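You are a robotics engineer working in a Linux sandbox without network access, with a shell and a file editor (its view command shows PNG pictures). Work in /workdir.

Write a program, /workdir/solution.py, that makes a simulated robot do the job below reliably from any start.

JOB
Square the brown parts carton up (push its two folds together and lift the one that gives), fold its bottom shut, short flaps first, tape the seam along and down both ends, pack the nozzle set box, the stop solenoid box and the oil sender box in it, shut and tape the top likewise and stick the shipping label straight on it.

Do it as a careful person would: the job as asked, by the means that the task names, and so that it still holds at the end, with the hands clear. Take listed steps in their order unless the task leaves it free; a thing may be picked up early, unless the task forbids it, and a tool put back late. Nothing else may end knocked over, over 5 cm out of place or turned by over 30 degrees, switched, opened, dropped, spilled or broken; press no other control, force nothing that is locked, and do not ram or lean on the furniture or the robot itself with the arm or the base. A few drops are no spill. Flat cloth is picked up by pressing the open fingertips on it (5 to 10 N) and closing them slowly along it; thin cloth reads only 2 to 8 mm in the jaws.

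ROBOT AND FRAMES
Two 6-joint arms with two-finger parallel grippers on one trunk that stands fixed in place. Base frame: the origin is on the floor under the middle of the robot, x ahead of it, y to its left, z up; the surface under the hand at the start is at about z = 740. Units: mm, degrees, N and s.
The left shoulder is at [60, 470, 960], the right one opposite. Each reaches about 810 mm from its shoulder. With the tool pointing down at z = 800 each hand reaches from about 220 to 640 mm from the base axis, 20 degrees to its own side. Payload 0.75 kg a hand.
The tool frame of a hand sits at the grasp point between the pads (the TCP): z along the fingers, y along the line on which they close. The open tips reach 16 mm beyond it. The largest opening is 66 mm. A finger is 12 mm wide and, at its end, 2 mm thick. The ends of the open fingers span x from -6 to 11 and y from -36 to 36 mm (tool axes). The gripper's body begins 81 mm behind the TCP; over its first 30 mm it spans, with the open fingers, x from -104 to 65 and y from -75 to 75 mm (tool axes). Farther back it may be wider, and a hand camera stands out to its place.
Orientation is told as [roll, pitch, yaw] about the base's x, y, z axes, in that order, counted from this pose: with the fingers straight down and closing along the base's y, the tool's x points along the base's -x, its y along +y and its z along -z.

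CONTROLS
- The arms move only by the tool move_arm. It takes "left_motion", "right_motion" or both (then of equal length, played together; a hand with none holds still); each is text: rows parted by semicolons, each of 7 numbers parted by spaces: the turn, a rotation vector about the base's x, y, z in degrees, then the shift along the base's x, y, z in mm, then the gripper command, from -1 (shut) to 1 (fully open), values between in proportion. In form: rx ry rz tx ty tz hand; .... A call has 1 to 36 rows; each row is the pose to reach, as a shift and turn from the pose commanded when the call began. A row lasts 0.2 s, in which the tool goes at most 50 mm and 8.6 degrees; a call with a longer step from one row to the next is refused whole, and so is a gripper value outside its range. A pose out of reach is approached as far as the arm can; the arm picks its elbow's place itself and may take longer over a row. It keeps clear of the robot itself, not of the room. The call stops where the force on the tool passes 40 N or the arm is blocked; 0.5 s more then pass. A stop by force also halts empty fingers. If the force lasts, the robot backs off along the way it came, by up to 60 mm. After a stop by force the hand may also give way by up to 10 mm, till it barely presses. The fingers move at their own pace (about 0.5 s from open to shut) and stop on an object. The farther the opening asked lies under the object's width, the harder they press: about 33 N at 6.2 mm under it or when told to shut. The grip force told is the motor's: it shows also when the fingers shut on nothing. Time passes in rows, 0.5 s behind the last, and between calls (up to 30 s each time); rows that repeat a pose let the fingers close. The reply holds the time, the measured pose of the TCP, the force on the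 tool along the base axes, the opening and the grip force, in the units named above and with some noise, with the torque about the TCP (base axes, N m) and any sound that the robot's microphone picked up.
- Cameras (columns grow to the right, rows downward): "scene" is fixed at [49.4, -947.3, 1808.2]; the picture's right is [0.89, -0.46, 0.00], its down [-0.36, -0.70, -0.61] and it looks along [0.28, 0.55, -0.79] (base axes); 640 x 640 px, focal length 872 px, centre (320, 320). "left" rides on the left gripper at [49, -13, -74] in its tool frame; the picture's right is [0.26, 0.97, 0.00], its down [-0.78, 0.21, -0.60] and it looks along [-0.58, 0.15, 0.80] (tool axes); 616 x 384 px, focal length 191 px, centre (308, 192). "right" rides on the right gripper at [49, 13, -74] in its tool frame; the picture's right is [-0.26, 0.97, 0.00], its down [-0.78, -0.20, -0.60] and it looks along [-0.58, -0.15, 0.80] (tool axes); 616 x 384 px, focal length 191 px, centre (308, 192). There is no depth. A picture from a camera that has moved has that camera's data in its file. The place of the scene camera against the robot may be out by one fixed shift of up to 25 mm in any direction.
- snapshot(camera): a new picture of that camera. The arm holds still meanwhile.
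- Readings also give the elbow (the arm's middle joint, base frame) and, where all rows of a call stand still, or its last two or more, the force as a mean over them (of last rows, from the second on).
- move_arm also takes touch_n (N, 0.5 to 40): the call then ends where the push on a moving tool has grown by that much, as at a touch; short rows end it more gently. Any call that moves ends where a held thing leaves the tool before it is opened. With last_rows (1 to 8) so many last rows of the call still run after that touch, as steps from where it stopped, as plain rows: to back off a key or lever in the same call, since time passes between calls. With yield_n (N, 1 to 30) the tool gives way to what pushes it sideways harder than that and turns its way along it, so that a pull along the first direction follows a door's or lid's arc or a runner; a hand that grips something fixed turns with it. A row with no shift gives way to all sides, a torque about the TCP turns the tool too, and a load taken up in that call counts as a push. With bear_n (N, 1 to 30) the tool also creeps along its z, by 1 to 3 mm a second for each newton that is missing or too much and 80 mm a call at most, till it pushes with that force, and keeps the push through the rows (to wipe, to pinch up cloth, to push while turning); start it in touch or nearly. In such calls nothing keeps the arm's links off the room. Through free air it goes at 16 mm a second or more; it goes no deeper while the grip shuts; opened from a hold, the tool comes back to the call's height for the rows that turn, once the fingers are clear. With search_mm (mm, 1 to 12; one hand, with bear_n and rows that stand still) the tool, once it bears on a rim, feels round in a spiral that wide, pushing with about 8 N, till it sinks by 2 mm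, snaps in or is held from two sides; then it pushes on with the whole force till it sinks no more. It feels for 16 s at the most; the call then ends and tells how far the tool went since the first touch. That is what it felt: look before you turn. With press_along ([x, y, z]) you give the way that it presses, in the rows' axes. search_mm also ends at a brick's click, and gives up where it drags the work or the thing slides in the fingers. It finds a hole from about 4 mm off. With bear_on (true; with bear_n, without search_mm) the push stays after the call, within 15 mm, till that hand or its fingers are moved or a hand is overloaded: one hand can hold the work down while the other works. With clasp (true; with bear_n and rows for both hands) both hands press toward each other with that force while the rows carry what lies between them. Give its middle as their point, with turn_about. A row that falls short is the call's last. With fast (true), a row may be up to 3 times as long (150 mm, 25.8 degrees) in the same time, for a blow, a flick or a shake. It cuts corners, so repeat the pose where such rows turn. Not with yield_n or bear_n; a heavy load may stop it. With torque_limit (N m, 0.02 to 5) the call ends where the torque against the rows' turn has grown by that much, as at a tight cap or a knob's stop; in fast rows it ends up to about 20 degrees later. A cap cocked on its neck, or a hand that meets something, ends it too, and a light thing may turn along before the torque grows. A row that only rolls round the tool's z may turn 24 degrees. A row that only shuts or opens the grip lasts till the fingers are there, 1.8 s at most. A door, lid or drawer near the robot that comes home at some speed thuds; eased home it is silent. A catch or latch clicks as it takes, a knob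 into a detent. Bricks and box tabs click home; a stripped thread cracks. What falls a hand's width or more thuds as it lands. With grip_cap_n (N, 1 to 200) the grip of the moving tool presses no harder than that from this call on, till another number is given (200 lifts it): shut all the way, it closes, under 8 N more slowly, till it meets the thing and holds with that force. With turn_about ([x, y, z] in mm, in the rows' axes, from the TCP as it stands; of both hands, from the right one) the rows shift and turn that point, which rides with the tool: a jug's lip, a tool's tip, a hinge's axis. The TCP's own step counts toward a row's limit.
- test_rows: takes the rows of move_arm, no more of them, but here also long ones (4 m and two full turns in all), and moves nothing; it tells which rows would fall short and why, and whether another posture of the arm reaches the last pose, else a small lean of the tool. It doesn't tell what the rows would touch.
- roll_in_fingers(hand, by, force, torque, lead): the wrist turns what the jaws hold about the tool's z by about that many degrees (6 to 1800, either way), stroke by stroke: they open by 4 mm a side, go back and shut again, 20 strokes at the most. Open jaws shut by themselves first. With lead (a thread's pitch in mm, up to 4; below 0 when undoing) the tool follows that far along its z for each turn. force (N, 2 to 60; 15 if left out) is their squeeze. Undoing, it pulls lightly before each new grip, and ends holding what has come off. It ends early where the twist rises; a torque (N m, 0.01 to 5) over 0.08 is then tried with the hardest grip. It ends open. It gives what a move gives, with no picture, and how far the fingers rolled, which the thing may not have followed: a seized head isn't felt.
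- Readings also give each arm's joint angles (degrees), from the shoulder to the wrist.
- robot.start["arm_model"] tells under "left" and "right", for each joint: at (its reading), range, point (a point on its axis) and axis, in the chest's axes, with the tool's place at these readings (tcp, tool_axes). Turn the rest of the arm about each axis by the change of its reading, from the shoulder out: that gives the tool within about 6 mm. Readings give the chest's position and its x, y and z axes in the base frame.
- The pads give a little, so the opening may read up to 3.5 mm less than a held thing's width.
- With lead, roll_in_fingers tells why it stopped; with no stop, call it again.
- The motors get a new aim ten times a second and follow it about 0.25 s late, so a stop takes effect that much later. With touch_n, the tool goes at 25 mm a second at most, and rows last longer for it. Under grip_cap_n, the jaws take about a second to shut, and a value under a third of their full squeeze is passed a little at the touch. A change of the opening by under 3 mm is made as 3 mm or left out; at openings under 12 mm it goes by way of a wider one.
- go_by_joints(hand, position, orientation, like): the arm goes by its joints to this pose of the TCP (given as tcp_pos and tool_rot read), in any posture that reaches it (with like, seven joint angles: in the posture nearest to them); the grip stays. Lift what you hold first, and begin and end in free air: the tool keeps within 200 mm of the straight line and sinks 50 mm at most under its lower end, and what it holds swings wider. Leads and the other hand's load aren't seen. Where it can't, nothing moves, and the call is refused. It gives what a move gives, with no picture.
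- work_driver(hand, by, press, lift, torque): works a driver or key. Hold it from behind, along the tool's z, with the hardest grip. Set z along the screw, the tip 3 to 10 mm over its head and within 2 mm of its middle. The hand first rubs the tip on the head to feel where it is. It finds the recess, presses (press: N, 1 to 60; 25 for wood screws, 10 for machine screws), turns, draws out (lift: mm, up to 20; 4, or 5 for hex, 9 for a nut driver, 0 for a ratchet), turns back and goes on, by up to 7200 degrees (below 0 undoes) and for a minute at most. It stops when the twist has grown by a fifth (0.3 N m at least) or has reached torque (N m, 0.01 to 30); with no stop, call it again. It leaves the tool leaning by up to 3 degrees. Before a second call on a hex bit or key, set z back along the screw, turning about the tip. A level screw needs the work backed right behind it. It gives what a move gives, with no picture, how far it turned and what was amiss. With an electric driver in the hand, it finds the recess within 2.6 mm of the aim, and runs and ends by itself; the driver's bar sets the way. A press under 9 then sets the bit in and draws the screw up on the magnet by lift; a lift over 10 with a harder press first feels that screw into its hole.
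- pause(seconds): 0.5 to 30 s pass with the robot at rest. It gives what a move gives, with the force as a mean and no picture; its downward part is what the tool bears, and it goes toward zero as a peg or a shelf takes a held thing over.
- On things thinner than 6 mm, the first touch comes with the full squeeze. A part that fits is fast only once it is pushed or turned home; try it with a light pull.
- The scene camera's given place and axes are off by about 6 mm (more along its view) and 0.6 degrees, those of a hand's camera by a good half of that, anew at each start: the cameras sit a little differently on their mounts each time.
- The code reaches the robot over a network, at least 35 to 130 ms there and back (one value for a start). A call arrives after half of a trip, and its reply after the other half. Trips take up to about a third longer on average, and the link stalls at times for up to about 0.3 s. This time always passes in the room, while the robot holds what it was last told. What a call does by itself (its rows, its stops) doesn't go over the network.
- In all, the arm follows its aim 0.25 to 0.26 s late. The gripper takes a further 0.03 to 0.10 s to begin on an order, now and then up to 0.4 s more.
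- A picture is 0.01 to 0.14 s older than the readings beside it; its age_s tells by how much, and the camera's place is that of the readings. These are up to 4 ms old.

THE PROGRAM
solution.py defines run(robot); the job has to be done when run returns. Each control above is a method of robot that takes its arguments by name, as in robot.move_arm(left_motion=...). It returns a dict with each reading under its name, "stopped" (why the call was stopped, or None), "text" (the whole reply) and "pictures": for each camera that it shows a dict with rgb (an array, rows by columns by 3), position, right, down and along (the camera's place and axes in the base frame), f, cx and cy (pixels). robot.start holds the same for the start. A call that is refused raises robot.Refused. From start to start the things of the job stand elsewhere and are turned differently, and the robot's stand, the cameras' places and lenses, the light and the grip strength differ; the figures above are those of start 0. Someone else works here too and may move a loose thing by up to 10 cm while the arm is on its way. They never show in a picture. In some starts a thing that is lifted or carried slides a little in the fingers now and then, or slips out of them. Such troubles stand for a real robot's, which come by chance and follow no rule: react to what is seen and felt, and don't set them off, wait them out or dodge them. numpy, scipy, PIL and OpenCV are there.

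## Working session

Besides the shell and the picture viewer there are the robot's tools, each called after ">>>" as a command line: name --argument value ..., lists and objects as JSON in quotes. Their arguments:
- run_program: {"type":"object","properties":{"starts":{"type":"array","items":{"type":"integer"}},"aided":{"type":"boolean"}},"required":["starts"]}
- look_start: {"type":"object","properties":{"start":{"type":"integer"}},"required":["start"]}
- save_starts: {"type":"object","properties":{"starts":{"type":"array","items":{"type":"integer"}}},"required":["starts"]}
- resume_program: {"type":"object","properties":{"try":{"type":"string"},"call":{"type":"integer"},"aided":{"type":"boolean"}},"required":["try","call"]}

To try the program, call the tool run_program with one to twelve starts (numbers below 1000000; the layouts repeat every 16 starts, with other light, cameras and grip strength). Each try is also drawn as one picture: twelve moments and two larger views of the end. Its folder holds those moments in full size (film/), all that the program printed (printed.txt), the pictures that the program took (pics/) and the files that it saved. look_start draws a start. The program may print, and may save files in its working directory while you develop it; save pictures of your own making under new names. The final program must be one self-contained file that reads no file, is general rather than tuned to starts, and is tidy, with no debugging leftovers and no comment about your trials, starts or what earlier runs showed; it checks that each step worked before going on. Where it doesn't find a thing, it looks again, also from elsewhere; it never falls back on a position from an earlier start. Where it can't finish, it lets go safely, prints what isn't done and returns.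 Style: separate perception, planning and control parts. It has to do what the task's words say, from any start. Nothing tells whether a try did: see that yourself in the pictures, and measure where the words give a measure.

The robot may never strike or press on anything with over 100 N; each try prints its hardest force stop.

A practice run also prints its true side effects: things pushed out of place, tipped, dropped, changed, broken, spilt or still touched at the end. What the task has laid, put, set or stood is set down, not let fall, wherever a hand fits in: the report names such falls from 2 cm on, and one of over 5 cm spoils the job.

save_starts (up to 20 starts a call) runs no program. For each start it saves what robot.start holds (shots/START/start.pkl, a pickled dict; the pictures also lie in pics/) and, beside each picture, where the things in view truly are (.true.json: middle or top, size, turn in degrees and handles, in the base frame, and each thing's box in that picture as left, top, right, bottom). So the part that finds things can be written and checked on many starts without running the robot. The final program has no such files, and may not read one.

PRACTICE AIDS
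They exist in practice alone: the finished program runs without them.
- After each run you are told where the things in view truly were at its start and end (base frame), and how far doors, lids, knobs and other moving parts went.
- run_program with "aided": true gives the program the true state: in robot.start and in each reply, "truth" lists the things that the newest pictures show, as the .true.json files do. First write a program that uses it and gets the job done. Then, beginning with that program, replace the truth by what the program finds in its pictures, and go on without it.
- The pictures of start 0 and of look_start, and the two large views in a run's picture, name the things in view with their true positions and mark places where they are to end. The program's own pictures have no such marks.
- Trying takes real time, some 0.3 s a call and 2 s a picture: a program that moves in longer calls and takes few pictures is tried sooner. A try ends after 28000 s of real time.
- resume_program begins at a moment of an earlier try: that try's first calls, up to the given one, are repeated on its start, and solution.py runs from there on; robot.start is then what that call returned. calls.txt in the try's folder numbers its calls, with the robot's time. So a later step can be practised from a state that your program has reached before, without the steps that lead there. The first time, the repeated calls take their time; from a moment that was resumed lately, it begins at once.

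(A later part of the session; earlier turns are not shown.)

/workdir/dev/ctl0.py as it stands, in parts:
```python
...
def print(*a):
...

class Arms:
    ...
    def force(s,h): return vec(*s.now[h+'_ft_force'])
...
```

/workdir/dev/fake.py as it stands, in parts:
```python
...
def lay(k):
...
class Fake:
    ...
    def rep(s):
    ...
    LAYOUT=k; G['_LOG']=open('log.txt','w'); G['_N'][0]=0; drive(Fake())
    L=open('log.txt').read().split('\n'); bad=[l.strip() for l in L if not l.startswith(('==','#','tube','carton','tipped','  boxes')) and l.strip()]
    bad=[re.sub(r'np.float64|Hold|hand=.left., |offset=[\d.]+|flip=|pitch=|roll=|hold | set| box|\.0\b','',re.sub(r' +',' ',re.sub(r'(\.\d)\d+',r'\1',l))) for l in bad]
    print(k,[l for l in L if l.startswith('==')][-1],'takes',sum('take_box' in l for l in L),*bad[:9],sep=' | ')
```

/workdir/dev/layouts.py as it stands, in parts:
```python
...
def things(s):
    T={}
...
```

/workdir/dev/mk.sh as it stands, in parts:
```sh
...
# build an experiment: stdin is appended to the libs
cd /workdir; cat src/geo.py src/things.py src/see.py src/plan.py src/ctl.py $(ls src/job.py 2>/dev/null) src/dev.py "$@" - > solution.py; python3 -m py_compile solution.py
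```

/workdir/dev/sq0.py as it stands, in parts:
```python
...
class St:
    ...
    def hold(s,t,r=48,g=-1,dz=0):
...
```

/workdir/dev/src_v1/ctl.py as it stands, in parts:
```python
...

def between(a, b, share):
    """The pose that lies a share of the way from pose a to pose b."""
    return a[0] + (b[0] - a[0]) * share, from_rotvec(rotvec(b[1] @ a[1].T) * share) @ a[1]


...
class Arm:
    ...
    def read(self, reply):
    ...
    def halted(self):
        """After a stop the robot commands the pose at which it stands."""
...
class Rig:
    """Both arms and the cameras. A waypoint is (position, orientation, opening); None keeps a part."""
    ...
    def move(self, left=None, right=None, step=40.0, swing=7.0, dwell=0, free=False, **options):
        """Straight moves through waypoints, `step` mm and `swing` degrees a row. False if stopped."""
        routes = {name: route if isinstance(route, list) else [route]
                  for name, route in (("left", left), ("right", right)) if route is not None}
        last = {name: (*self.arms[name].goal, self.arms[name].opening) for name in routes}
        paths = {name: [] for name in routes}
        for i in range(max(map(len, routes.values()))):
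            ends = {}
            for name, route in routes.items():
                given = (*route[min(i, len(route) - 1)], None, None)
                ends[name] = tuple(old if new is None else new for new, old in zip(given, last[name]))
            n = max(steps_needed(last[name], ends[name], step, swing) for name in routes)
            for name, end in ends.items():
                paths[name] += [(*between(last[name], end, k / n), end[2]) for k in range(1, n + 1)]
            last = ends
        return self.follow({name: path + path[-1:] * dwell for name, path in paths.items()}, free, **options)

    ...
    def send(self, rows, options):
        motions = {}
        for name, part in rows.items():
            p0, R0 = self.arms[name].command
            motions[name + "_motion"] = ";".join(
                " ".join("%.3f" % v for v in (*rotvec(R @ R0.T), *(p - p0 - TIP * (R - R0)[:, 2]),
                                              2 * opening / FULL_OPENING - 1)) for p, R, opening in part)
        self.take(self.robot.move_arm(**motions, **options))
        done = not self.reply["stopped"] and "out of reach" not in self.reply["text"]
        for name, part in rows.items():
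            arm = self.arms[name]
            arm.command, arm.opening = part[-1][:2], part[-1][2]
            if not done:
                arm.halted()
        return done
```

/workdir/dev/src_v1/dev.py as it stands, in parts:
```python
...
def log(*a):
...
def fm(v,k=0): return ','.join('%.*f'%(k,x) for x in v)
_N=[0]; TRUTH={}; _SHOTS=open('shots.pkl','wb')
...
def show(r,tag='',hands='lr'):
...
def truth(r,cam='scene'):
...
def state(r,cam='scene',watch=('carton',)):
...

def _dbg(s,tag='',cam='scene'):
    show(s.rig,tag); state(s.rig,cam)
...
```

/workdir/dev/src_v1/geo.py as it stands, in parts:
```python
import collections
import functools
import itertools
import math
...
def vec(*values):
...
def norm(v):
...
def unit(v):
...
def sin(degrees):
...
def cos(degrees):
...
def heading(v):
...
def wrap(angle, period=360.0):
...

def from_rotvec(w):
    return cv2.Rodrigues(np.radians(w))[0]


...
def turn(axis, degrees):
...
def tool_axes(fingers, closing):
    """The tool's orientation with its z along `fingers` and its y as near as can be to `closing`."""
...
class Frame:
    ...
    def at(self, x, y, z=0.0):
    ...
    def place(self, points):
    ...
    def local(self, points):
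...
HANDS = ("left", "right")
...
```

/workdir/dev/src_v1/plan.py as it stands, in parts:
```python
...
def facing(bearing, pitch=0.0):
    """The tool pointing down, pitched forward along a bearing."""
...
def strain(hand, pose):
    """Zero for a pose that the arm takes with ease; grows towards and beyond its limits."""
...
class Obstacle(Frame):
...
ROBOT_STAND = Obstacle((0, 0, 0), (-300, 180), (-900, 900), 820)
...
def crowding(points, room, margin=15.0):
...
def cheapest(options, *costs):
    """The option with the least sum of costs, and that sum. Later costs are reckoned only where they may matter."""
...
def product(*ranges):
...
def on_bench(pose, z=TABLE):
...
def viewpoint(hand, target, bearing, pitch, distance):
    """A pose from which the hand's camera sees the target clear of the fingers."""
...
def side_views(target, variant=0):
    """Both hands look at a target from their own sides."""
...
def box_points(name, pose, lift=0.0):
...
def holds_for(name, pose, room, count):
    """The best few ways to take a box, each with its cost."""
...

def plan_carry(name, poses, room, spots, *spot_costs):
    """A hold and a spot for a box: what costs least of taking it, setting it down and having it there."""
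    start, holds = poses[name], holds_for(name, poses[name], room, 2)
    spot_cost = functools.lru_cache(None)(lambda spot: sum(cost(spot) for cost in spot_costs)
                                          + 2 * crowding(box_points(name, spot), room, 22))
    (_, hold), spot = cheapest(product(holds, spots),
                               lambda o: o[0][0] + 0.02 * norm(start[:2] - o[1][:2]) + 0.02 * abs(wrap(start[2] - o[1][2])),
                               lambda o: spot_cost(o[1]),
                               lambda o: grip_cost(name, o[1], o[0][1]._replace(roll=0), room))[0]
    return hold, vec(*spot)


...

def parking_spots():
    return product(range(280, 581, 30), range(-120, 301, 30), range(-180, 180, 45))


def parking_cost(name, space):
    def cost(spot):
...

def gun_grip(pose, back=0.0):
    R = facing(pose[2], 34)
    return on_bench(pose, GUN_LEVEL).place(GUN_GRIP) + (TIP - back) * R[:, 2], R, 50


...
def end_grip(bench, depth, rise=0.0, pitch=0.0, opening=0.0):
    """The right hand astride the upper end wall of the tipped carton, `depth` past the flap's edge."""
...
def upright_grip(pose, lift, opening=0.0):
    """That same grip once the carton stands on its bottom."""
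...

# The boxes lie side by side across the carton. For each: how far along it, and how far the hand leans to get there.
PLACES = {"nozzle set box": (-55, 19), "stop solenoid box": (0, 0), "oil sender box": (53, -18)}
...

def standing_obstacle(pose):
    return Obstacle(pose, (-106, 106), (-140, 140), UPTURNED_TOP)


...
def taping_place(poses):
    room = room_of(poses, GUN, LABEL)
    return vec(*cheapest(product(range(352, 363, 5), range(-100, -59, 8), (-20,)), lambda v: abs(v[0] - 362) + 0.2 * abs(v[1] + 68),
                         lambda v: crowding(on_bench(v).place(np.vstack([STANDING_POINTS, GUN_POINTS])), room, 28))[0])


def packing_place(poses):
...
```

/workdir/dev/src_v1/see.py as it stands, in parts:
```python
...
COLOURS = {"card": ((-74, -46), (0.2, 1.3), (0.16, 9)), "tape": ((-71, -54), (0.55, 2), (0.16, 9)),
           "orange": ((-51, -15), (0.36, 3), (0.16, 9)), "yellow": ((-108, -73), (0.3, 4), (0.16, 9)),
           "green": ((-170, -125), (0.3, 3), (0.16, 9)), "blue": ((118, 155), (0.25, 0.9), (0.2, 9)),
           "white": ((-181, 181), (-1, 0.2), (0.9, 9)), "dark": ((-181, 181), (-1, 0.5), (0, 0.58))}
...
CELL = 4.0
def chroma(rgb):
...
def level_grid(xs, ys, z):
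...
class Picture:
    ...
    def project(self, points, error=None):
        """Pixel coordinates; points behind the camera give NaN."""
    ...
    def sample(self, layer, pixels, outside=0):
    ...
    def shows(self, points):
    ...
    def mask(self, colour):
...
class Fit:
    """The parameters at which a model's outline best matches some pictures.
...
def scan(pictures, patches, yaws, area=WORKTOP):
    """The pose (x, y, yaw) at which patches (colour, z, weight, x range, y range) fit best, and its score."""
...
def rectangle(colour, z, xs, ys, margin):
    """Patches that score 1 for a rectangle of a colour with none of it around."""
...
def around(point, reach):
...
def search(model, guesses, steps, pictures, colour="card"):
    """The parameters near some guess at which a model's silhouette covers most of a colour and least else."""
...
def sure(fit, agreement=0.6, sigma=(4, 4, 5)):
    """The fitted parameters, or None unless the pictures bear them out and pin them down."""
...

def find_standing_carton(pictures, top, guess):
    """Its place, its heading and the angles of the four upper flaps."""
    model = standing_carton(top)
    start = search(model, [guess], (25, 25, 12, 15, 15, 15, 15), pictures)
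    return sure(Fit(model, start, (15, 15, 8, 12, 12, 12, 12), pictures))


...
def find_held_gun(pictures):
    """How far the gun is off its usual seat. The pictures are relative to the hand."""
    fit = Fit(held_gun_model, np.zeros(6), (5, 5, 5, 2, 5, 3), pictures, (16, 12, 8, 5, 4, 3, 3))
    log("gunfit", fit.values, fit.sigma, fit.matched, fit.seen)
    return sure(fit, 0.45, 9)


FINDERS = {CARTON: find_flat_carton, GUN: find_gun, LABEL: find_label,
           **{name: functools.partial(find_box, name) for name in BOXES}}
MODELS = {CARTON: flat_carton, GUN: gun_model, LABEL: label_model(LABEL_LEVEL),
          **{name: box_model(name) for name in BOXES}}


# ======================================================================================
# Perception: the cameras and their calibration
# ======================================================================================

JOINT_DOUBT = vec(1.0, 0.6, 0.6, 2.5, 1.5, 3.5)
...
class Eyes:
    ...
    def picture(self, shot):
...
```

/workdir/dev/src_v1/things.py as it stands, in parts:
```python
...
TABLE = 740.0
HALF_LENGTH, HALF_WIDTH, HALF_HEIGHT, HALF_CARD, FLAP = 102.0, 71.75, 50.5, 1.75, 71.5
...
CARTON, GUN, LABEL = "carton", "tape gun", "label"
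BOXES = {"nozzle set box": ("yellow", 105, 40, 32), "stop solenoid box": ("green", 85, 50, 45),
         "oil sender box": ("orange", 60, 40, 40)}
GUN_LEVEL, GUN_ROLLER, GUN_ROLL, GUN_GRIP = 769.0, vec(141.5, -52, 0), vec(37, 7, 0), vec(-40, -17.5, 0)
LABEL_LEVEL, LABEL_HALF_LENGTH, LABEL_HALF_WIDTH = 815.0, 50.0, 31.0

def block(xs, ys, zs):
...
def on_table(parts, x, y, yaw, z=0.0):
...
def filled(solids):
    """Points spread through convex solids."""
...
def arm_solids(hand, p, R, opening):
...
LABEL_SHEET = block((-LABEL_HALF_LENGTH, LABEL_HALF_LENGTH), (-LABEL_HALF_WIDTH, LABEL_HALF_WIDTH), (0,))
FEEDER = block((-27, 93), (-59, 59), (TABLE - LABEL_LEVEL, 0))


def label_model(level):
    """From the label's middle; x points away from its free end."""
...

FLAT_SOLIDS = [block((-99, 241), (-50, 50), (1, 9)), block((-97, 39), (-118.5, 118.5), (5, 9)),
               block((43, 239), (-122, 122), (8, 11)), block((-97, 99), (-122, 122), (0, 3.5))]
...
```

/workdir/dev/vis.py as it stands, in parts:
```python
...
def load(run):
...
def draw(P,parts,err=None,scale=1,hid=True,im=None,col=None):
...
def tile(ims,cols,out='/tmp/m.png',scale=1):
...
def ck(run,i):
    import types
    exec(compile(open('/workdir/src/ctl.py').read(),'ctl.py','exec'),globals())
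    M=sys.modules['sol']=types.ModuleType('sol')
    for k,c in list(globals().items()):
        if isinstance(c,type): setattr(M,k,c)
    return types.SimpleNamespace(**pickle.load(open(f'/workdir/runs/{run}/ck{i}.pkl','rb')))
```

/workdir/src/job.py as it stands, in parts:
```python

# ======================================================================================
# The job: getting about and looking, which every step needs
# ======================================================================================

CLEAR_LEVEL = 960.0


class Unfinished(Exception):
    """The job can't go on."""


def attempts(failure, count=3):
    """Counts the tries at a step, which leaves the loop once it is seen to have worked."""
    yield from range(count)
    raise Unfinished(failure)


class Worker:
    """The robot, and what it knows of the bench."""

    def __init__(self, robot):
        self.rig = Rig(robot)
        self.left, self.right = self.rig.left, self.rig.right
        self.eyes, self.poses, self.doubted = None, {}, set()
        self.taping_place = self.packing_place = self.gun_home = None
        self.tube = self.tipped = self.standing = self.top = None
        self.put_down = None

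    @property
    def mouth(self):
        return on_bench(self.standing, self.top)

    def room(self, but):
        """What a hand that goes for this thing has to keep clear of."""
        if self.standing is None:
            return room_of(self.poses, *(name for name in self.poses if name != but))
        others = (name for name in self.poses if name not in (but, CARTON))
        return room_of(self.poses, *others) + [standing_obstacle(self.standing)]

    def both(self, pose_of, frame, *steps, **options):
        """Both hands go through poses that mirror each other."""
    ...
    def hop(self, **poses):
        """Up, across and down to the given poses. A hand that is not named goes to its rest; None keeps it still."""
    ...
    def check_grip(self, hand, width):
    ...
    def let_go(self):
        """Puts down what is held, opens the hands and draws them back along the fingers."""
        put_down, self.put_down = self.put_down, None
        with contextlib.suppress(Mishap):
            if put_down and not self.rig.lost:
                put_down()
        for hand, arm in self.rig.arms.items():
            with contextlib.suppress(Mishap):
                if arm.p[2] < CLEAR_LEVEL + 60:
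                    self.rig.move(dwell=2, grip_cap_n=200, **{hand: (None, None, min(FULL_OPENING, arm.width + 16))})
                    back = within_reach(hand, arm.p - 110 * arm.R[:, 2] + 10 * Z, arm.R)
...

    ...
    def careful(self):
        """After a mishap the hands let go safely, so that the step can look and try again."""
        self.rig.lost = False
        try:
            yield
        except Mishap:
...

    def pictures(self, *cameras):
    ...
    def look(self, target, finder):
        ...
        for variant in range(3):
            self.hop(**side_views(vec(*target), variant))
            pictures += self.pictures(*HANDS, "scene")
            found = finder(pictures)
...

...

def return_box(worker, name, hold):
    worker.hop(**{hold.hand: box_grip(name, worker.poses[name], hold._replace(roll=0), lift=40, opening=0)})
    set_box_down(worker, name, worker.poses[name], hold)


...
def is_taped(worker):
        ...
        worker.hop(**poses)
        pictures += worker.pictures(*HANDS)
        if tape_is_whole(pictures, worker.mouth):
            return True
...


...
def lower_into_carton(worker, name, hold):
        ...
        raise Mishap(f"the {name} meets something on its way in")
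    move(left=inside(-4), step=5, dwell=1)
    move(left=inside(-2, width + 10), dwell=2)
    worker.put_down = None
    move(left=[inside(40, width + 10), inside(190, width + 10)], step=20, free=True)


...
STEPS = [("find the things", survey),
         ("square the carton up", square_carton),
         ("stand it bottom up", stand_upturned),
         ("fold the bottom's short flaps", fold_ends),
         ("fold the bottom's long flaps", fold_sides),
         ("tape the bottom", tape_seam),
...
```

```bash
cd /workdir; python3 - <<'EOF'
import re
def sub(f,a,b,n=1):
    s=open(f).read(); assert a in s,(f,a); open(f,'w').write(s.replace(a,b,n))
sub('src/geo.py','import collections\n','import collections\nimport contextlib\n')
sub('src/geo.py','def from_rotvec(w):','''def near(a, b, distance, degrees):
    """Whether two poses (x, y, heading) are that close."""
    return norm(vec(*a[:2]) - b[:2]) < distance and abs(wrap(a[2] - b[2])) <= degrees


def from_rotvec(w):''')
sub('src/things.py','LABEL_LEVEL, LABEL_HALF_LENGTH, LABEL_HALF_WIDTH = 815.0, 50.0, 31.0','''GUN_HANDLE_WIDTH = 24.0
LABEL_LEVEL, LABEL_HALF_LENGTH, LABEL_HALF_WIDTH, LABEL_GRIP = 815.0, 50.0, 31.0, vec(-43, 11, 0)''')
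sub('src/things.py','FEEDER = block((-27, 93), (-59, 59), (TABLE - LABEL_LEVEL, 0))\n','')
sub('src/things.py','FLAT_SOLIDS = ','''def held_label_model(level, tilt):
    """Pinched at its free end by tilted fingers; v[3] is how far the other end droops."""
    def model(v):
        ribs = [[((2 * share - 1) * LABEL_HALF_LENGTH, y, (y - LABEL_GRIP[1]) * sin(tilt) - v[3] * share ** 1.5)
                 for y in (-LABEL_HALF_WIDTH, LABEL_HALF_WIDTH)] for share in np.linspace(0, 1, 4)]
        return on_table([("white", np.vstack(strip)) for strip in zip(ribs, ribs[1:])], *v[:3], level)
    return model


FLAT_SOLIDS = ''')
# control
sub('src/ctl.py','def between(a, b, share):','''class Mishap(Exception):
    """Something has gone wrong that another try may put right."""


def between(a, b, share):''')
sub('src/ctl.py','''`step` mm and `swing` degrees a row. False if stopped."""''','''`step` mm and `swing` degrees a row. False if cut short."""''')
sub('src/ctl.py','''        done = not self.reply["stopped"] and "out of reach" not in self.reply["text"]
''','''        stop = self.reply["stopped"]
        done = not stop and "out of reach" not in self.reply["text"]
''')
sub('src/ctl.py','''                arm.halted()
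        return done''','''                arm.halted()
        if stop and "left the tool" not in stop and "touch_n" not in options:
            raise Mishap("a hand has run into something")
        return done''')
sub('src/job.py','if put_down and not self.rig.lost:','if put_down:')
sub('src/job.py','        self.rig.lost = False\n','')
sub('src/job.py','''def return_box(worker, name, hold):
''','''def return_box(worker, name, hold):
    worker.check_grip(hold.hand, BOXES[name][2])
''')
sub('src/job.py','''            self.hop(**side_views(vec(*target), variant))
''','''            with self.careful():
                self.hop(**side_views(vec(*target), variant))
''')
# planning
sub('src/plan.py','''def plan_carry(name, poses, room, spots, *spot_costs):
    """A hold and a spot for a box: what costs least of taking it, setting it down and having it there."""
    start, holds = poses[name], holds_for(name, poses[name], room, 2)
    spot_cost = functools.lru_cache(None)(lambda spot: sum(cost(spot) for cost in spot_costs)
                                          + 2 * crowding(box_points(name, spot), room, 22))
    (_, hold), spot = cheapest(product(holds, spots),
                               lambda o: o[0][0] + 0.02 * norm(start[:2] - o[1][:2]) + 0.02 * abs(wrap(start[2] - o[1][2])),
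                               lambda o: spot_cost(o[1]),
''','''def plan_carry(name, poses, room, spot_cost):
    """A hold and a spot for a box: what costs least of taking it, setting it down and having it there."""
    start, holds = poses[name], holds_for(name, poses[name], room, 2)
    spots = product(range(280, 581, 30), range(-120, 301, 30), range(-180, 180, 45))
    cost_there = functools.lru_cache(None)(lambda spot: spot_cost(spot) + 2 * crowding(box_points(name, spot), room, 22))
    (_, hold), spot = cheapest(product(holds, spots),
                               lambda o: o[0][0] + 0.02 * norm(start[:2] - o[1][:2]) + 0.02 * abs(wrap(start[2] - o[1][2])),
                               lambda o: cost_there(o[1]),
''')
sub('src/plan.py','''def parking_spots():
    return product(range(280, 581, 30), range(-120, 301, 30), range(-180, 180, 45))


''','')
sub('src/plan.py','''# The boxes lie side by side''','''def righting_way(bench, goal):
    return [end_grip(bench, 82, 45), end_grip(bench, 110, 95, 35), end_grip(bench, 170, 65, 75),
            upright_grip(goal, 55), upright_grip(goal, 15)]


# The boxes lie side by side''')
sub('src/plan.py','''def standing_obstacle(pose):''','''def inside_view(mouth):
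    return viewpoint("left", mouth.at(0, 0, -60), mouth.yaw - 90, -8, 330)


def standing_obstacle(pose):''')
sub('src/plan.py','''def gun_grip(pose, back=0.0):''','''TAPE_TAIL = 40.0


def gun_grip(pose, back=0.0):''')
sub('src/plan.py','''

# ======================================================================================
# Planning: turning the carton over''','''

def tape_views(mouth):
    """Pairs of poses from which both ends of the carton and its seam are seen."""
    near_end, far_end = mouth.at(-HALF_LENGTH, 0, -40), mouth.at(HALF_LENGTH, 0, -40)
    return [dict(left=viewpoint("left", near_end, -20, 35, 260), right=viewpoint("right", far_end, 115, 40, 300)),
            dict(left=viewpoint("left", mouth.origin, -60, 5, 300), right=viewpoint("right", far_end, 95, 35, 260)),
            dict(left=viewpoint("left", near_end, -40, 45, 280), right=viewpoint("right", far_end, 105, 50, 280))]


# ======================================================================================
# Planning: turning the carton over''')
sub('src/plan.py','''

# ======================================================================================
# Planning: where the standing carton is worked on''','''

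# ======================================================================================
# Planning: the label
# ======================================================================================

LabelHold = collections.namedtuple("LabelHold", "tilt swing")
LABEL_ASIDE = 35.0


def label_grip(pose, level, hold, back=0.0, opening=0.0):
    """The left hand nearly level at the label's free end, swung away from the feeder, a finger on each face."""
    fingers = turn(Z, pose[2] + hold.swing) @ vec(0, -cos(hold.tilt), -sin(hold.tilt))
    return on_bench(pose, level).place(LABEL_GRIP) - back * fingers, tool_axes(fingers, -Z), opening


def label_hold(pose):
    """The levellest hold for which the arm has reach and room."""
    def awkwardness(hold):
        grips = [label_grip(pose, LABEL_LEVEL + lift, hold, back, 30) for lift, back in ((0, 0), (0, 30), (20, 60))]
        points = filled([solid for grip in grips for solid in arm_solids("left", *grip)[3:]])
        return sum(strain("left", grip) for grip in grips) + 2 * crowding(points, [ROBOT_STAND], 8)

    holds = [LabelHold(*values) for values in product((8, 14, 20), (15, 8, 25))]
    return cheapest(holds, lambda hold: hold.tilt + 0.7 * abs(hold.swing - 15), awkwardness)[0]


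def label_view(pose):
    return viewpoint("right", on_bench(pose, LABEL_LEVEL).at(-30, 0), 60, 50, 330)


def label_place(mouth):
    """On the left flap, in line with the seam."""
    return vec(*mouth.at(0, LABEL_ASIDE)[:2], mouth.yaw)


def held_label_views(mouth):
    return [viewpoint("right", mouth.at(0, LABEL_ASIDE), mouth.yaw + bearing, pitch, distance)
            for bearing, pitch, distance in ((90, 50, 260), (110, 35, 280), (70, 35, 280))]


def corrected(place, seen):
    """The pose to aim at, given that aiming at `place` has brought a thing to `seen`."""
    wanted = on_bench(place)
    return vec(*wanted.place(on_bench(seen).local(wanted.origin))[:2], place[2] + wrap(place[2] - seen[2]))


def label_rest(hold):
    """How far over the carton the fingertips are when the lower finger meets its edge."""
    return 17 - 26 * sin(hold.tilt)


def label_presser(mouth, along, height, opening):
    return mouth.at(along, LABEL_ASIDE, height), facing(mouth.yaw + 90, 20), opening


# ======================================================================================
# Planning: where the standing carton is worked on''')
sub('src/plan.py','range(-100, -59, 8), (-20,))','range(-84, -59, 8), (-20,))')
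sub('src/plan.py','GUN_POINTS])), room, 28))[0])','GUN_POINTS])), room, 18))[0])')
# perception
sub('src/see.py','def find_standing_carton(pictures, top, guess):','def find_standing_carton(pictures, top, guesses):')
sub('src/see.py','start = search(model, [guess], (25, 25, 12, 15, 15, 15, 15), pictures)','start = search(model, guesses, (25, 25, 12, 15, 15, 15, 15), pictures)')
sub('src/see.py','''    log("gunfit", fit.values, fit.sigma, fit.matched, fit.seen)
    return sure(fit, 0.45, 9)
''','''    return sure(fit, 0.45, 9)


def find_held_label(pictures, place, level, tilt):
    found = sure(Fit(held_label_model(level, tilt), (*place, 18), (10, 10, 8, 8), pictures), 0.5)
    return None if found is None else found[:3]


def find_stuck_label(pictures, place, top):
    sheet = rectangle("white", top, (-LABEL_HALF_LENGTH, LABEL_HALF_LENGTH), (-LABEL_HALF_WIDTH, LABEL_HALF_WIDTH), 10)
    pose, score = scan(pictures, sheet, place[2] + np.arange(-40, 41, 10), around(place, 120))
    return sure(Fit(label_model(top), pose, (10, 10, 8), pictures), 0.45) if score > 0.35 else None
''')
EOF
python3 - <<'EOF'
exec(open('/workdir/dev/vis.py').read())
for r in ['087','088','089','090','091','092','093','094','095','096','097','098']:
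    try: S=load(r+'_start2'); print(r,' '.join('%d%s'%(s.n,s.camera[0]) for s in S), sorted(os.path.basename(f) for f in glob.glob('/workdir/runs/%s_start2/ck*'%r)))
    except Exception as e: print(r,e)
EOF
```

```text
087 202l 204r 206r 209r ['ck11.pkl', 'ck12.pkl']
088 99s 101s 103s 105s 107s 109s 111s 114s 116s 119s 121s ['ck4.pkl', 'ck5.pkl']
089 208s 211s 216l 217r 218s 225s 227s 229s 234l 235r 236s 241s 245l 246r 247s 249l 250r 251s 254l 255s 269s 271s 275l 276r 277s 279l 280r 281s 284l 285s 297s 299s 303l 304r 305s 307l 308r 309s 312l 313s 325s 327s 331l 332r 333s 337s 339s 341s 344s 347s 352s 354s 356s 359s 363l 364r 365s ['ck11.pkl', 'ck12.pkl', 'ck13.pkl', 'ck14.pkl', 'ck15.pkl', 'ck16.pkl', 'ck17.pkl', 'ck18.pkl', 'ck19.pkl']
090 249l 250r 251s 254l 255s 268s 270s 274l 275r 276s 278l 279r 280s 283l 284s 298s 300s 304l 305r 306s 308l 309r 310s 313l 314s 329s 331s 336l 337r 338s ['ck14.pkl', 'ck15.pkl', 'ck16.pkl', 'ck17.pkl']
091 352s 354s 356s 359s 363l 364r 365s 368r 369s 374s 379l 380s 383l 384s 389s 391s 393s 395s 397s 399s 403s 407s 409s 411s 413s 415s 417s 419s 421s 423s 425s 427s 437r 441r 442s 445l 446r 447s ['ck18.pkl', 'ck19.pkl', 'ck20.pkl', 'ck21.pkl', 'ck22.pkl', 'ck23.pkl']
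092 368r 369s 376s 381l 382s 385l 386s 392s 399s 403s 408s 410s 414s 420s 422s 429s 431s 436s 441s 449s 451s 457s 459s ['ck19.pkl', 'ck20.pkl', 'ck21.pkl', 'ck22.pkl']
093 391s 393s 395s 397s 399s 401s 405s 409s 411s 413s 415s 417s 419s 421s 423s 425s 427s 429s 439r 443r 444s 447l 448r 449s 452l 453r 457l 458r ['ck20.pkl', 'ck21.pkl', 'ck22.pkl', 'ck23.pkl', 'ck24.pkl']
094 451l 452r 453s 460l 461r 467l 468r 470l 471r 473l 474r 476l 477r 479l 480r ['ck23.pkl', 'ck24.pkl']
095 451l 452r 453s 461r 463r 465r 467r 469r 471r 473r 475r 477r 479r 480l 481s ['ck23.pkl', 'ck24.pkl', 'ck25.pkl']
096 451l 452r 453s 463r 465r 467r 469r 471r 473r 475r 477r 479r 481r 483r 485r 487r 489r 490l 491s ['ck23.pkl', 'ck24.pkl', 'ck25.pkl']
097  ['ck25.pkl']
098 498r 499s 501r 503r 505r 507r 511s 512l 514s 515l 517s 518l 520s 521l 523s 524l 529r 543r ['ck25.pkl', 'ck26.pkl', 'ck27.pkl']
```

```bash
cd /workdir; cat > /tmp/t1.py <<'EOF'
exec(open('/workdir/dev/vis.py').read())
import types
def ckold(run,i):
    exec(compile(open('/workdir/src/ctl.py').read(),'ctl.py','exec'),globals())
    M=sys.modules['sol']=types.ModuleType('sol')
    for k,c in list(globals().items()):
        if isinstance(c,type): setattr(M,k,c)
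    return types.SimpleNamespace(**pickle.load(open(f'/workdir/runs/{run}/ck{i}.pkl','rb')))
K=ckold('093_start2',24); m=on_bench(K.mouth,K.top); print(K.mouth)
ims=[]
def unroll(s,n):
    over=np.clip(np.abs(s)-103.75,0,None)
    return m.place(np.stack([np.clip(s,-103.75,103.75),n,-over],-1))
s,n=np.meshgrid(np.arange(-190,191.),np.arange(-75,76.))
for run,ns in (('093',(447,448,452,453,457,458)),('091',(445,446))):
  for sh in load(run+'_start2'):
    if sh.n in ns:
        P=K.eyes.picture(sh); px=P.project(unroll(s,n)); im=P.sample(P.rgb,px); im[~P.shows(unroll(s,n))]*=0.3
        ims.append(im[:,:,::-1].clip(0,255).astype(np.uint8))
tile(ims,2,scale=1.5)
EOF
python3 /tmp/t1.py
```

```text
[362.9 -72.7 -20.7  84.3  83.4 107.7  83.8]
```

View /tmp/m.png

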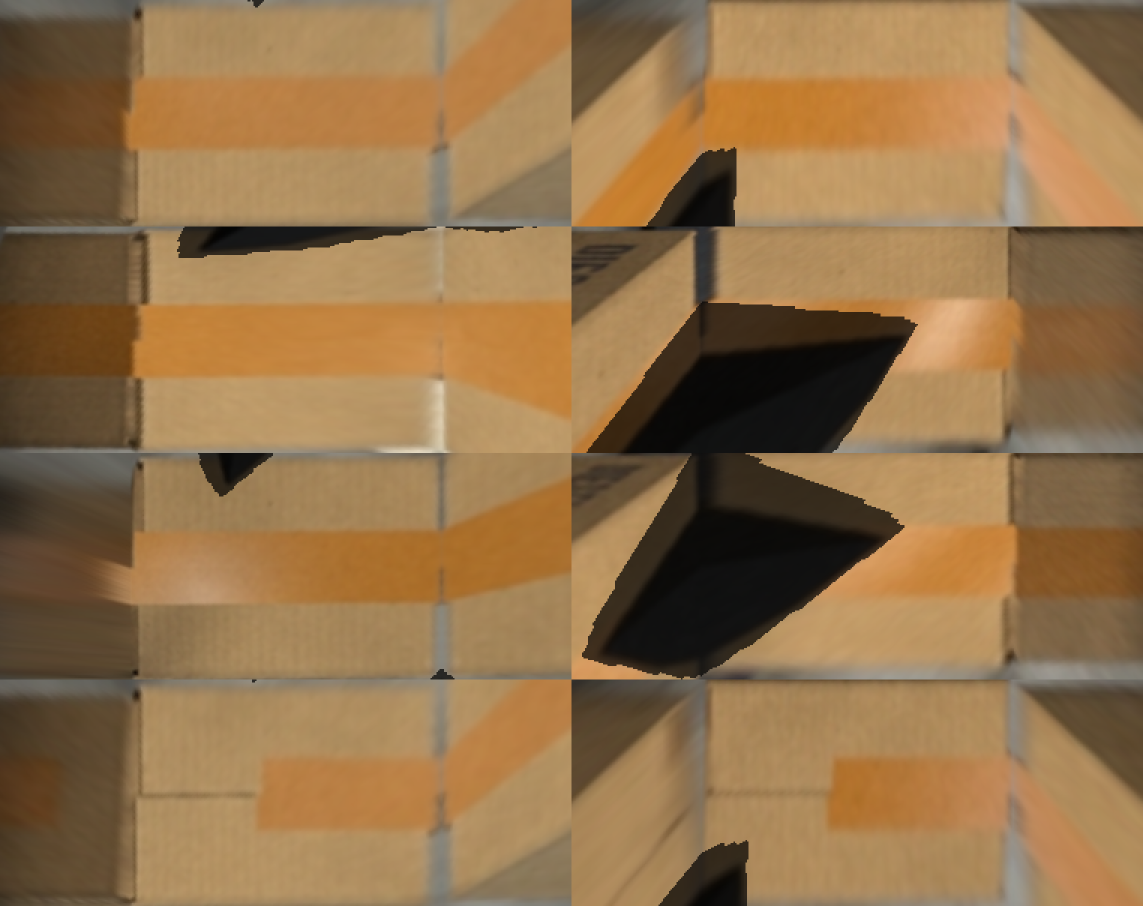

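```bash
cd /workdir; python3 - <<'EOF'
def sub(f,a,b,n=1):
    s=open(f).read(); assert a in s,(f,a); open(f,'w').write(s.replace(a,b,n))
sub('src/see.py','FINDERS = {','''def tape_is_whole(pictures, mouth):
    """Whether the seam, and a stretch down each end, is redder than the bare card beside it."""
    def redder(picture, middle, normal):
        points = mouth.place(middle + np.outer((-7, 0, 7, -60, -52, -44, 44, 52, 60), Y))
        if unit(mouth.local(picture.position) - middle) @ normal < 0.2 or not picture.shows(points).all():
            return False
        red = chroma(picture.sample(picture.rgb, picture.project(points)))[:, 0]
        return red[:3].min() - np.median(red[3:]) > 0.06

    spots = [(x * X, Z) for x in range(-90, 91, 15)]
    spots += [(vec(side * (HALF_LENGTH + HALF_CARD), 0, -depth), side * X) for side in (1, -1) for depth in (14, 22, 30)]
    return all(any(redder(picture, *spot) for picture in pictures) for spot in spots)


def shows_through(pictures, mouth, colour):
    """Whether a box's worth of a colour is seen through the carton's open top."""
    opening = mouth.place(level_grid((8 - HALF_LENGTH, HALF_LENGTH - 8), (8 - HALF_WIDTH, HALF_WIDTH - 8), 0))
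    areas = [picture.sample(picture.mask(colour), picture.project(opening)).sum() * CELL ** 2 for picture in pictures]
    return max(areas) > 400


FINDERS = {''')
EOF
cat > /tmp/t2.py <<'EOF'
exec(open('/tmp/t1.py').read().split("K=ckold")[0])
K=ckold('093_start2',24); m=on_bench(K.mouth,K.top)
S={s.n:K.eyes.picture(s) for s in load('093_start2') if s.n>440}; H={s.n:K.eyes.picture(s) for s in load('091_start2') if s.n>440}
print([tape_is_whole([S[i] for i in g],m) for g in ((452,453),(457,458),(452,458),(447,448),(447,453))], tape_is_whole([H[445],H[446],S[453],S[458]],m))
K=ckold('089_start2',16); m=on_bench(K.mouth,K.top); ims=[]
for s in load('089_start2'):
    if s.n in (216,217,218,245,246,247,275,276,277,303,304,305,331,332,333):
        P=K.eyes.picture(s); o=m.place(level_grid((8 - HALF_LENGTH, HALF_LENGTH - 8), (8 - HALF_WIDTH, HALF_WIDTH - 8), 0))
        print(s.n,s.camera,[int(P.sample(P.mask(c),P.project(o)).sum()*16) for c in ('yellow','green','orange')])
        if s.n in (216,331,332,333): ims.append(cv2.resize(draw(P,None),(500,400)))
K=ckold('098_start2',27); m=on_bench(K.mouth,K.top); S={s.n:K.eyes.picture(s) for s in load('098_start2')}; place=label_place(m); print(place)
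t=time.time(); F=Fit(held_label_model(886,8),(*place,18),(10,10,8,8),[S[498],S[499]]); print(F.values,F.sigma,F.agreement,m.local(vec(*F.values[:2],0)),time.time()-t)
ims.append(draw(S[498],held_label_model(886,8)(F.values),F.errors[0],2)[100:500,350:850])
p=find_stuck_label([S[543]],place,K.top); print(p,m.local(vec(*p[:2],0)),find_stuck_label([K.eyes.picture(s) for s in load('093_start2') if s.n in (447,448,449)],place,K.top))
tile(ims,3,scale=.8)
EOF
python3 /tmp/t2.py
```

```text
[False, False, False, False, True] False
216 left [0, 0, 318]
217 right [0, 0, 12]
218 scene [0, 0, 686]
245 left [0, 0, 1365]
246 right [0, 0, 2359]
247 scene [0, 0, 417]
275 left [0, 0, 553]
276 right [1495, 0, 1255]
277 scene [0, 0, 147]
303 left [1873, 713, 26]
304 right [4642, 2197, 404]
305 scene [2491, 2692, 27]
331 left [1088, 1335, 7459]
332 right [4727, 2190, 5777]
333 scene [1037, 1706, 5381]
[375.2 -40.  -20.7]
[377.7 -40.8 -19.7  16.3] [1.8 1.6 1.2 1.5] 0.8289473684210527 [   2.6   35.1 -844.5] 0.02328658103942871
[380.5 -38.4 -21.9] [   4.4   38.3 -844.5] None
```

View /tmp/m.png

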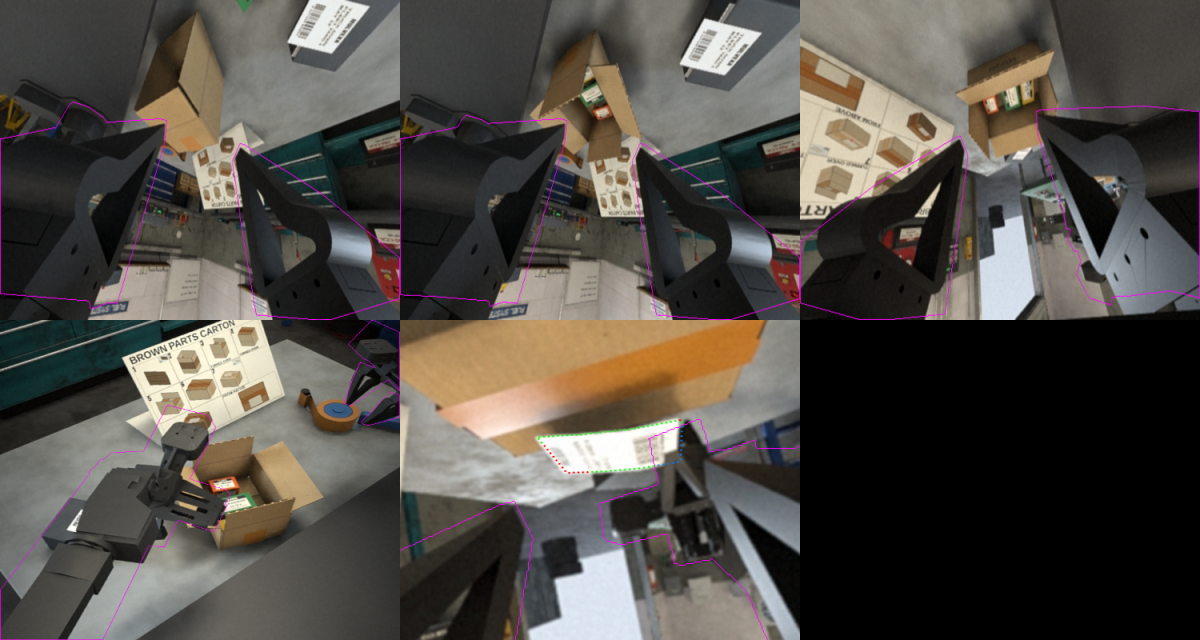

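```bash
cd /workdir; cat > /tmp/t2.py <<'EOF'
exec(open('/tmp/t1.py').read().split("K=ckold")[0])
K=ckold('089_start2',16); m=on_bench(K.mouth,K.top); ims=[]
for s in load('089_start2'):
    if s.n in (245,246,247,275,276,277,303,304,305,331,332,333):
        P=K.eyes.picture(s); o=m.place(level_grid((8 - HALF_LENGTH, HALF_LENGTH - 8), (8 - HALF_WIDTH, HALF_WIDTH - 8), 0))
        f=lambda M:int(P.sample((M&(P.hidden==0)).astype(np.float32),P.project(o)).sum()*16)
        print(s.n,s.camera,[f((P.hue>h)&(P.hue<-15)&(P.saturation>sa)&(P.value>v)) for h,sa,v in ((-51,.36,.16),(-45,.5,.16),(-45,.5,.4),(-42,.7,.3),(-38,.7,.3))], f((P.hue>-108)&(P.hue<-76)&(P.saturation>.5)&(P.value>.3)), f((P.hue>-170)&(P.hue<-125)&(P.saturation>.5)&(P.value>.3)))
        if s.n==333: ims.append(cv2.resize(draw(P,None,hid=False)[0:260,190:480],None,fx=3,fy=3,interpolation=cv2.INTER_CUBIC))
tile(ims,1)
K=ckold('093_start2',24); m=on_bench(K.mouth,K.top)
S={s.n:K.eyes.picture(s) for s in load('093_start2') if s.n>440}
spots = [(x * X, Z) for x in range(-90, 91, 15)]+[(vec(side * (HALF_LENGTH + HALF_CARD), 0, -depth), side * X) for side in (1, -1) for depth in (14, 22, 30)]
for n,P in S.items():
    o=[]
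    for middle,normal in spots:
        points = m.place(middle + np.outer((-7, 0, 7, -60, -52, -44, 44, 52, 60), Y)); c=unit(m.local(P.position) - middle) @ normal
        red = chroma(P.sample(P.rgb, P.project(points)))[:, 0]
        o.append('c%d'%(c*100) if c<.2 else 'hid' if not P.shows(points).all() else '%d'%(100*(red[:3].min() - np.median(red[3:]))))
    print(n,' '.join(o))
EOF
python3 /tmp/t2.py
```

```text
245 left [451, 0, 0, 0, 0] 0 0
246 right [893, 0, 0, 0, 0] 0 0
247 scene [245, 0, 0, 0, 0] 0 0
275 left [293, 0, 0, 0, 0] 0 0
276 right [451, 0, 0, 0, 0] 147 0
277 scene [147, 0, 0, 0, 0] 0 0
303 left [26, 0, 0, 0, 0] 86 356
304 right [342, 0, 0, 0, 0] 277 390
305 scene [27, 0, 0, 0, 0] 13 639
331 left [2221, 766, 740, 367, 196] 115 364
332 right [1792, 731, 722, 282, 163] 225 424
333 scene [2065, 929, 926, 518, 144] 25 618
443 c18 c18 c19 c19 c19 c19 c19 c19 c19 hid 16 17 18 c4 c4 c4 c-41 c-41 c-41
444 18 18 18 18 19 19 19 19 20 20 20 20 20 c-61 c-61 c-61 18 20 19
447 19 18 15 15 16 15 15 16 15 15 16 15 17 c-69 c-68 c-68 18 16 15
448 hid 21 20 19 20 19 19 17 16 15 12 10 9 c-31 c-31 c-30 c-18 c-18 c-18
449 18 17 18 hid hid hid hid hid hid hid 20 20 20 c-61 c-61 c-61 18 19 19
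452 19 18 hid hid hid hid hid 17 17 16 16 16 16 c-93 c-93 c-92 22 21 21
453 hid hid hid hid hid hid hid hid hid 2 0 6 13 16 16 16 c-76 c-75 c-75
457 9 5 3 hid hid 12 14 15 18 19 19 20 21 c-63 c-62 c-61 c8 c8 c8
458 hid hid hid hid hid hid hid 9 12 14 17 18 15 20 20 19 c-84 c-84 c-83
```

View /tmp/m.png

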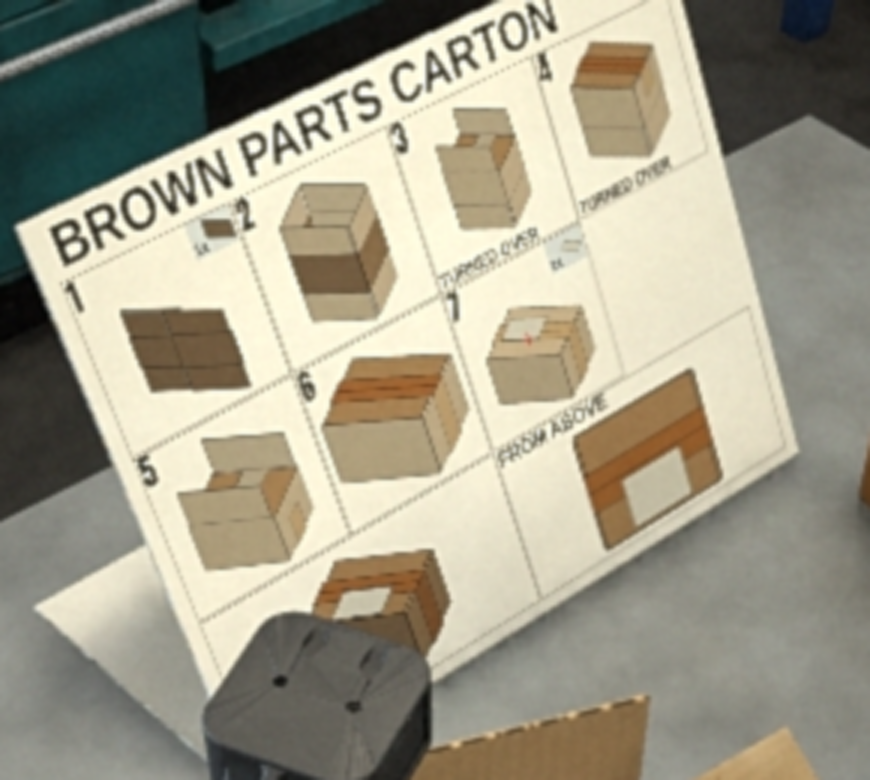

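```bash
cd /workdir; python3 - <<'EOF'
def sub(f,a,b,n=1):
    s=open(f).read(); assert a in s,(f,a); open(f,'w').write(s.replace(a,b,n))
s=open('src/see.py').read(); i=s.index('def shows_through'); j=s.index('FINDERS = {')
s=s[:i]+'''def shows_through(pictures, mouth, colour):
    """Whether a colour is seen through the carton's open top, more vivid than card in the shade ever is."""
    def area(picture):
        low, high = COLOURS[colour][0]
        vivid = (picture.hue > low + 6) & (picture.hue < high - 3) & (picture.saturation > 0.5) & (picture.hidden == 0)
        return picture.sample(vivid.astype(np.float32), picture.project(opening)).sum() * CELL ** 2

    opening = mouth.place(level_grid((8 - HALF_LENGTH, HALF_LENGTH - 8), (8 - HALF_WIDTH, HALF_WIDTH - 8), 0))
    return max(map(area, pictures)) > 80


'''+s[j:]
open('src/see.py','w').write(s)
sub('src/plan.py','''    return [dict(left=viewpoint("left", near_end, -20, 35, 260), right=viewpoint("right", far_end, 115, 40, 300)),
            dict(left=viewpoint("left", mouth.origin, -60, 5, 300), right=viewpoint("right", far_end, 95, 35, 260)),
            dict(left=viewpoint("left", near_end, -40, 45, 280), right=viewpoint("right", far_end, 105, 50, 280))]''',
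'''    return [dict(left=viewpoint("left", near_end, -60, 25, 370), right=viewpoint("right", far_end, 95, 35, 260)),
            dict(left=viewpoint("left", near_end, -20, 35, 260), right=viewpoint("right", far_end, 115, 40, 300))]''')
sub('src/job.py','''        pictures += worker.pictures(*HANDS)
        if tape_is_whole''','''        pictures += worker.pictures(*HANDS, "scene")
        if tape_is_whole''')
sub('src/job.py','''    move(left=inside(-4), step=5, dwell=1)
''','''    move(left=inside(-4), step=5, dwell=1)
    worker.check_grip("left", width)
''')
s=open('src/dev.py').read()
i=s.index('def _dbg(')
s=s[:i]+'''def dbg(s,tag='',cam='scene'):
    show(s.rig,tag); state(s.rig,cam)
def _wrap(cls,name,after=None,res=True):
    f=getattr(cls,name) if cls else globals()[name]
    def g(*a,**k):
        r=f(*a,**k)
        log('#%d'%_N[0],name,*[x.split()[0] if isinstance(x,str) else '%s/%d/%d/%d/%d'%(x[0][0],*x[1:]) for x in a if isinstance(x,(str,Hold))],*([fm(r) if isinstance(r,(np.ndarray,LabelHold)) else r] if res else []),after(r,*a) if after else ''); return r
    setattr(cls,name,g) if cls else globals().__setitem__(name,g)
TN={CARTON:'carton',GUN:'blue tape gun',LABEL:'shipping label'}
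def perr(name,p):
    t=TRUTH.get(TN.get(name,name))
    if t is None or p is None: return ''
    return 'err %s,%.0f'%(fm(p[:2]-t['centre'][:2]),wrap(p[2]-t['yaw']-90*(name==LABEL),180))+(' tilt%d'%t['tilt'] if name in BOXES and t['tilt']>3 else '')
import sys, types, traceback
_M=sys.modules['sol']=types.ModuleType('sol')
for _k,_c in list(globals().items()):
    if isinstance(_c,type) and _c.__module__==__name__: _c.__module__='sol'; setattr(_M,_k,_c)
def true_carton(s):
    if not TRUTH: return ''
    n=max(t['n'] for t in TRUTH.values()); T={k:t for k,t in TRUTH.items() if t['n']>=n-2}
    W={k.split()[1]:vec(*t['centre']) for k,t in T.items() if k.endswith('wall')}
    if 'carton' in T: W['front']=vec(*T['carton']['centre'])
    o=''
    if 'front' in W and 'back' in W: o='%s,%.0f'%(fm(((W['front']+W['back'])/2)[:2]),wrap(heading(W['front']-W['back'])+90,180))
    elif 'left' in W and 'right' in W: o='%s,%.0f'%(fm(((W['left']+W['right'])/2)[:2]),wrap(heading(W['left']-W['right']),180))
    side='bottom' if (s.top or 999)>900 else 'top'
    return 'true '+o+' '+' '.join(sorted('%s%.0f'%(k.split()[1][0] if 'flap' in k else 'w',t['now']) for k,t in T.items() if side+' flap' in k or k.endswith('left wall')))
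def boxes(s):
    m=s.mouth; return ' '.join('%s(%s)y%dt%d'%(n[:4],fm(m.local(vec(*TRUTH[n]['centre']))),wrap(TRUTH[n]['yaw']-m.yaw-90,180),TRUTH[n]['tilt']) for n in BOXES if n in TRUTH and TRUTH[n]['n']>_N[0]-4 and norm(m.local(vec(*TRUTH[n]['centre']))[:2])<120)
def label_truth(s):
    t=TRUTH.get('shipping label'); m=s.mouth
    return 'true %s y%.0f t%d'%(fm(m.local(vec(*t['centre']))),wrap(t['yaw']+90-m.yaw,180),t['tilt']) if t else ''
def roll_dbg(s,gun,step):
    m=s.mouth; a=s.right; T=truth(s.rig); g=T.get('blue tape gun'); o=''
    if g and 'handles' in g:
        c=m.local(vec(*g['centre'])); d=m.local(vec(*g['handles'][0]))-c
        lean=math.degrees(math.atan2(d[0],d[2]))+10.66; side=math.degrees(math.asin(d[1]/94.6))
        G=turn(X,-side)@np.column_stack([-Z,X,-Y])@turn(Z,-lean); o='true %s lean %.0f side %.0f'%(fm(c+G@GUN_ROLLER),lean,side)
    log('#%d'%_N[0],' roll',fm(step),'read',fm(m.local(a.p+a.R@gun.roller)),o,'F',fm(a.force@m.R),'C',fm(m.local(vec(*T['carton']['centre']))) if 'carton' in T else '')
def _mishap(s,text):
    Exception.__init__(s,text); log('  MISHAP#%d'%_N[0],text,'<',*['%s:%d'%(f.name,f.lineno) for f in traceback.extract_stack()[:-1] if f.name not in ('move','follow','send','g','_send','<lambda>')][-2:])
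Mishap.__init__=_mishap
_wrap(Worker,'locate',lambda r,s,n:perr(n,r)); _wrap(Worker,'glance',lambda r,s,n,*h:perr(n,r))
_wrap(Worker,'sees_standing',lambda r,s,*a:(fm(s.standing) if r else 'NOT SEEN')+' '+true_carton(s),False)
_wrap(None,'see_tube',lambda r,s,*a:fm(s.tube)+' '+true_carton(s),False)
_wrap(None,'see_tipped',lambda r,s,*a:fm(s.tipped) if r else 'NOT SEEN',False)
_wrap(None,'take_box',lambda r,s,n,h:'w%.0f'%s.rig.arms[h.hand].width,False)
_wrap(None,'find_held_gun'); _wrap(None,'is_taped'); _wrap(None,'is_packed',lambda r,s,n:boxes(s)); _wrap(None,'label_hold')
_wrap(None,'aim_label',lambda r,s,h:fm(r-label_place(s.mouth))+' '+label_truth(s),False); _wrap(None,'find_stuck_label',lambda r,p,place,t:fm(r-place) if r is not None else None,False)
_press0=Rig.press
def _press(s,hand,pose,way,lag,most=25.0):
    d=_press0(s,hand,pose,way,lag,most)
    if lag>=10: log('#%d'%_N[0],'press',hand[0],'lag%d depth%.0f F%.0f'%(lag,d,-s.arms[hand].force@way))
    return d
Rig.press=_press
def drive(robot,resume=None,last=99,hook=None,only=None):
    w=Worker(robot); first=0
    if resume:
        run,first=resume; d=pickle.load(open('/workdir/runs/%s/ck%d.pkl'%(run,first),'rb'))
        _N[0]=d.pop('_N'); w.__dict__.update(d); w.rig.robot=robot; w.rig.reply=robot.start
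    if hook: hook(w)
    steps=STEPS
    if only: steps=(steps*3)[:first]+[(f.__name__,f) for f in only]
    for i in range(first,len(steps)+1):
        w.rig.robot=None; rep=w.rig.reply; w.rig.reply=None
        pickle.dump({**w.__dict__,'_N':_N[0]},open('ck%d.pkl'%i,'wb')); w.rig.robot=robot; w.rig.reply=rep
        log('== ck%d @%d t=%s'%(i,_N[0],rep.get('t')),getattr(steps[i][1],'__name__','pack') if i<len(steps) else 'END')
        if i>last or i==len(steps): break
        try: steps[i][1](w)
        except (Unfinished,Mishap) as e: log('UNFINISHED',e); break
        except Exception: log(traceback.format_exc()[-900:]); break
        if i==0: log('#',*[n[:3]+' '+fm(p)+' '+perr(n,p)+' |' for n,p in w.poses.items()],fm(w.taping_place),fm(w.packing_place))
        if i==15: log('#',label_truth(w)); w.hop()
    return w
'''
open('src/dev.py','w').write(s)
EOF
cat > dev/stubs.py <<'EOF'
def _survey(w):
    w.poses=lay(LAYOUT); w.taping_place,w.packing_place=taping_place(w.poses),packing_place(w.poses)
STEPS[0]=('survey',_survey)
Worker.pictures=lambda s,*c:[]
Worker.check_grip=lambda *a:None
Worker.glance=lambda s,n,*h:s.poses[n]
def _loc(s,n): s.hop(**side_views(vec(*s.poses[n][:2],TABLE))); return s.poses[n]
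Worker.locate=_loc
def _see(s,place=None,flaps=None):
    s.hop(**side_views(vec(*s.standing[:2],s.top-50)))
    s.standing=vec(*(s.standing[:3] if place is None else place),*(s.standing[3:] if flaps is None else flaps)); return s.standing[3:]
Worker.see_carton=_see
G['find_tube']=lambda p,g:g[-1]
G['find_standing_carton']=lambda p,t,g:g[0]
G['find_held_gun']=lambda p:np.zeros(6)
G['find_tipped_carton']=lambda p,g:g
G['find_held_label']=G['find_stuck_label']=lambda p,place,*a:place
_n=[0]
def _tape(p,m): _n[0]+=1; return _n[0]%2==0
G['tape_is_whole']=_tape
G['shows_through']=lambda *a:True
EOF
python3 - <<'EOF'
s=open('/workdir/dev/fake.py').read()
s=s[:s.index("    L=open('log.txt')")]+'''    L=open('log.txt').read().split('\\n'); bad=[]; ck=''
    for l in L:
        if l.startswith('=='): ck=l.split()[1]
        elif l.strip() and not l.startswith('#'): bad.append(ck+':'+re.sub(r' +',' ',l.strip()).replace('IKWARN',''))
    print(k,[l for l in L if l.startswith('==')][-1],'takes %d'%sum('take_box' in l for l in L),[l.split()[2] for l in L if 'label_hold' in l],*bad[:9],sep=' | ')
'''
open('/workdir/dev/fake.py','w').write(s)
EOF
dev/mk.sh <<'EOF'
def run(robot): drive(robot)
EOF
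time python3 dev/fake.py 2
```

```text
2 | == ck16 @331 t=697 END | takes 4 | ['8,8']
real	0m5.698s
user	0m5.646s
sys	0m0.131s
```

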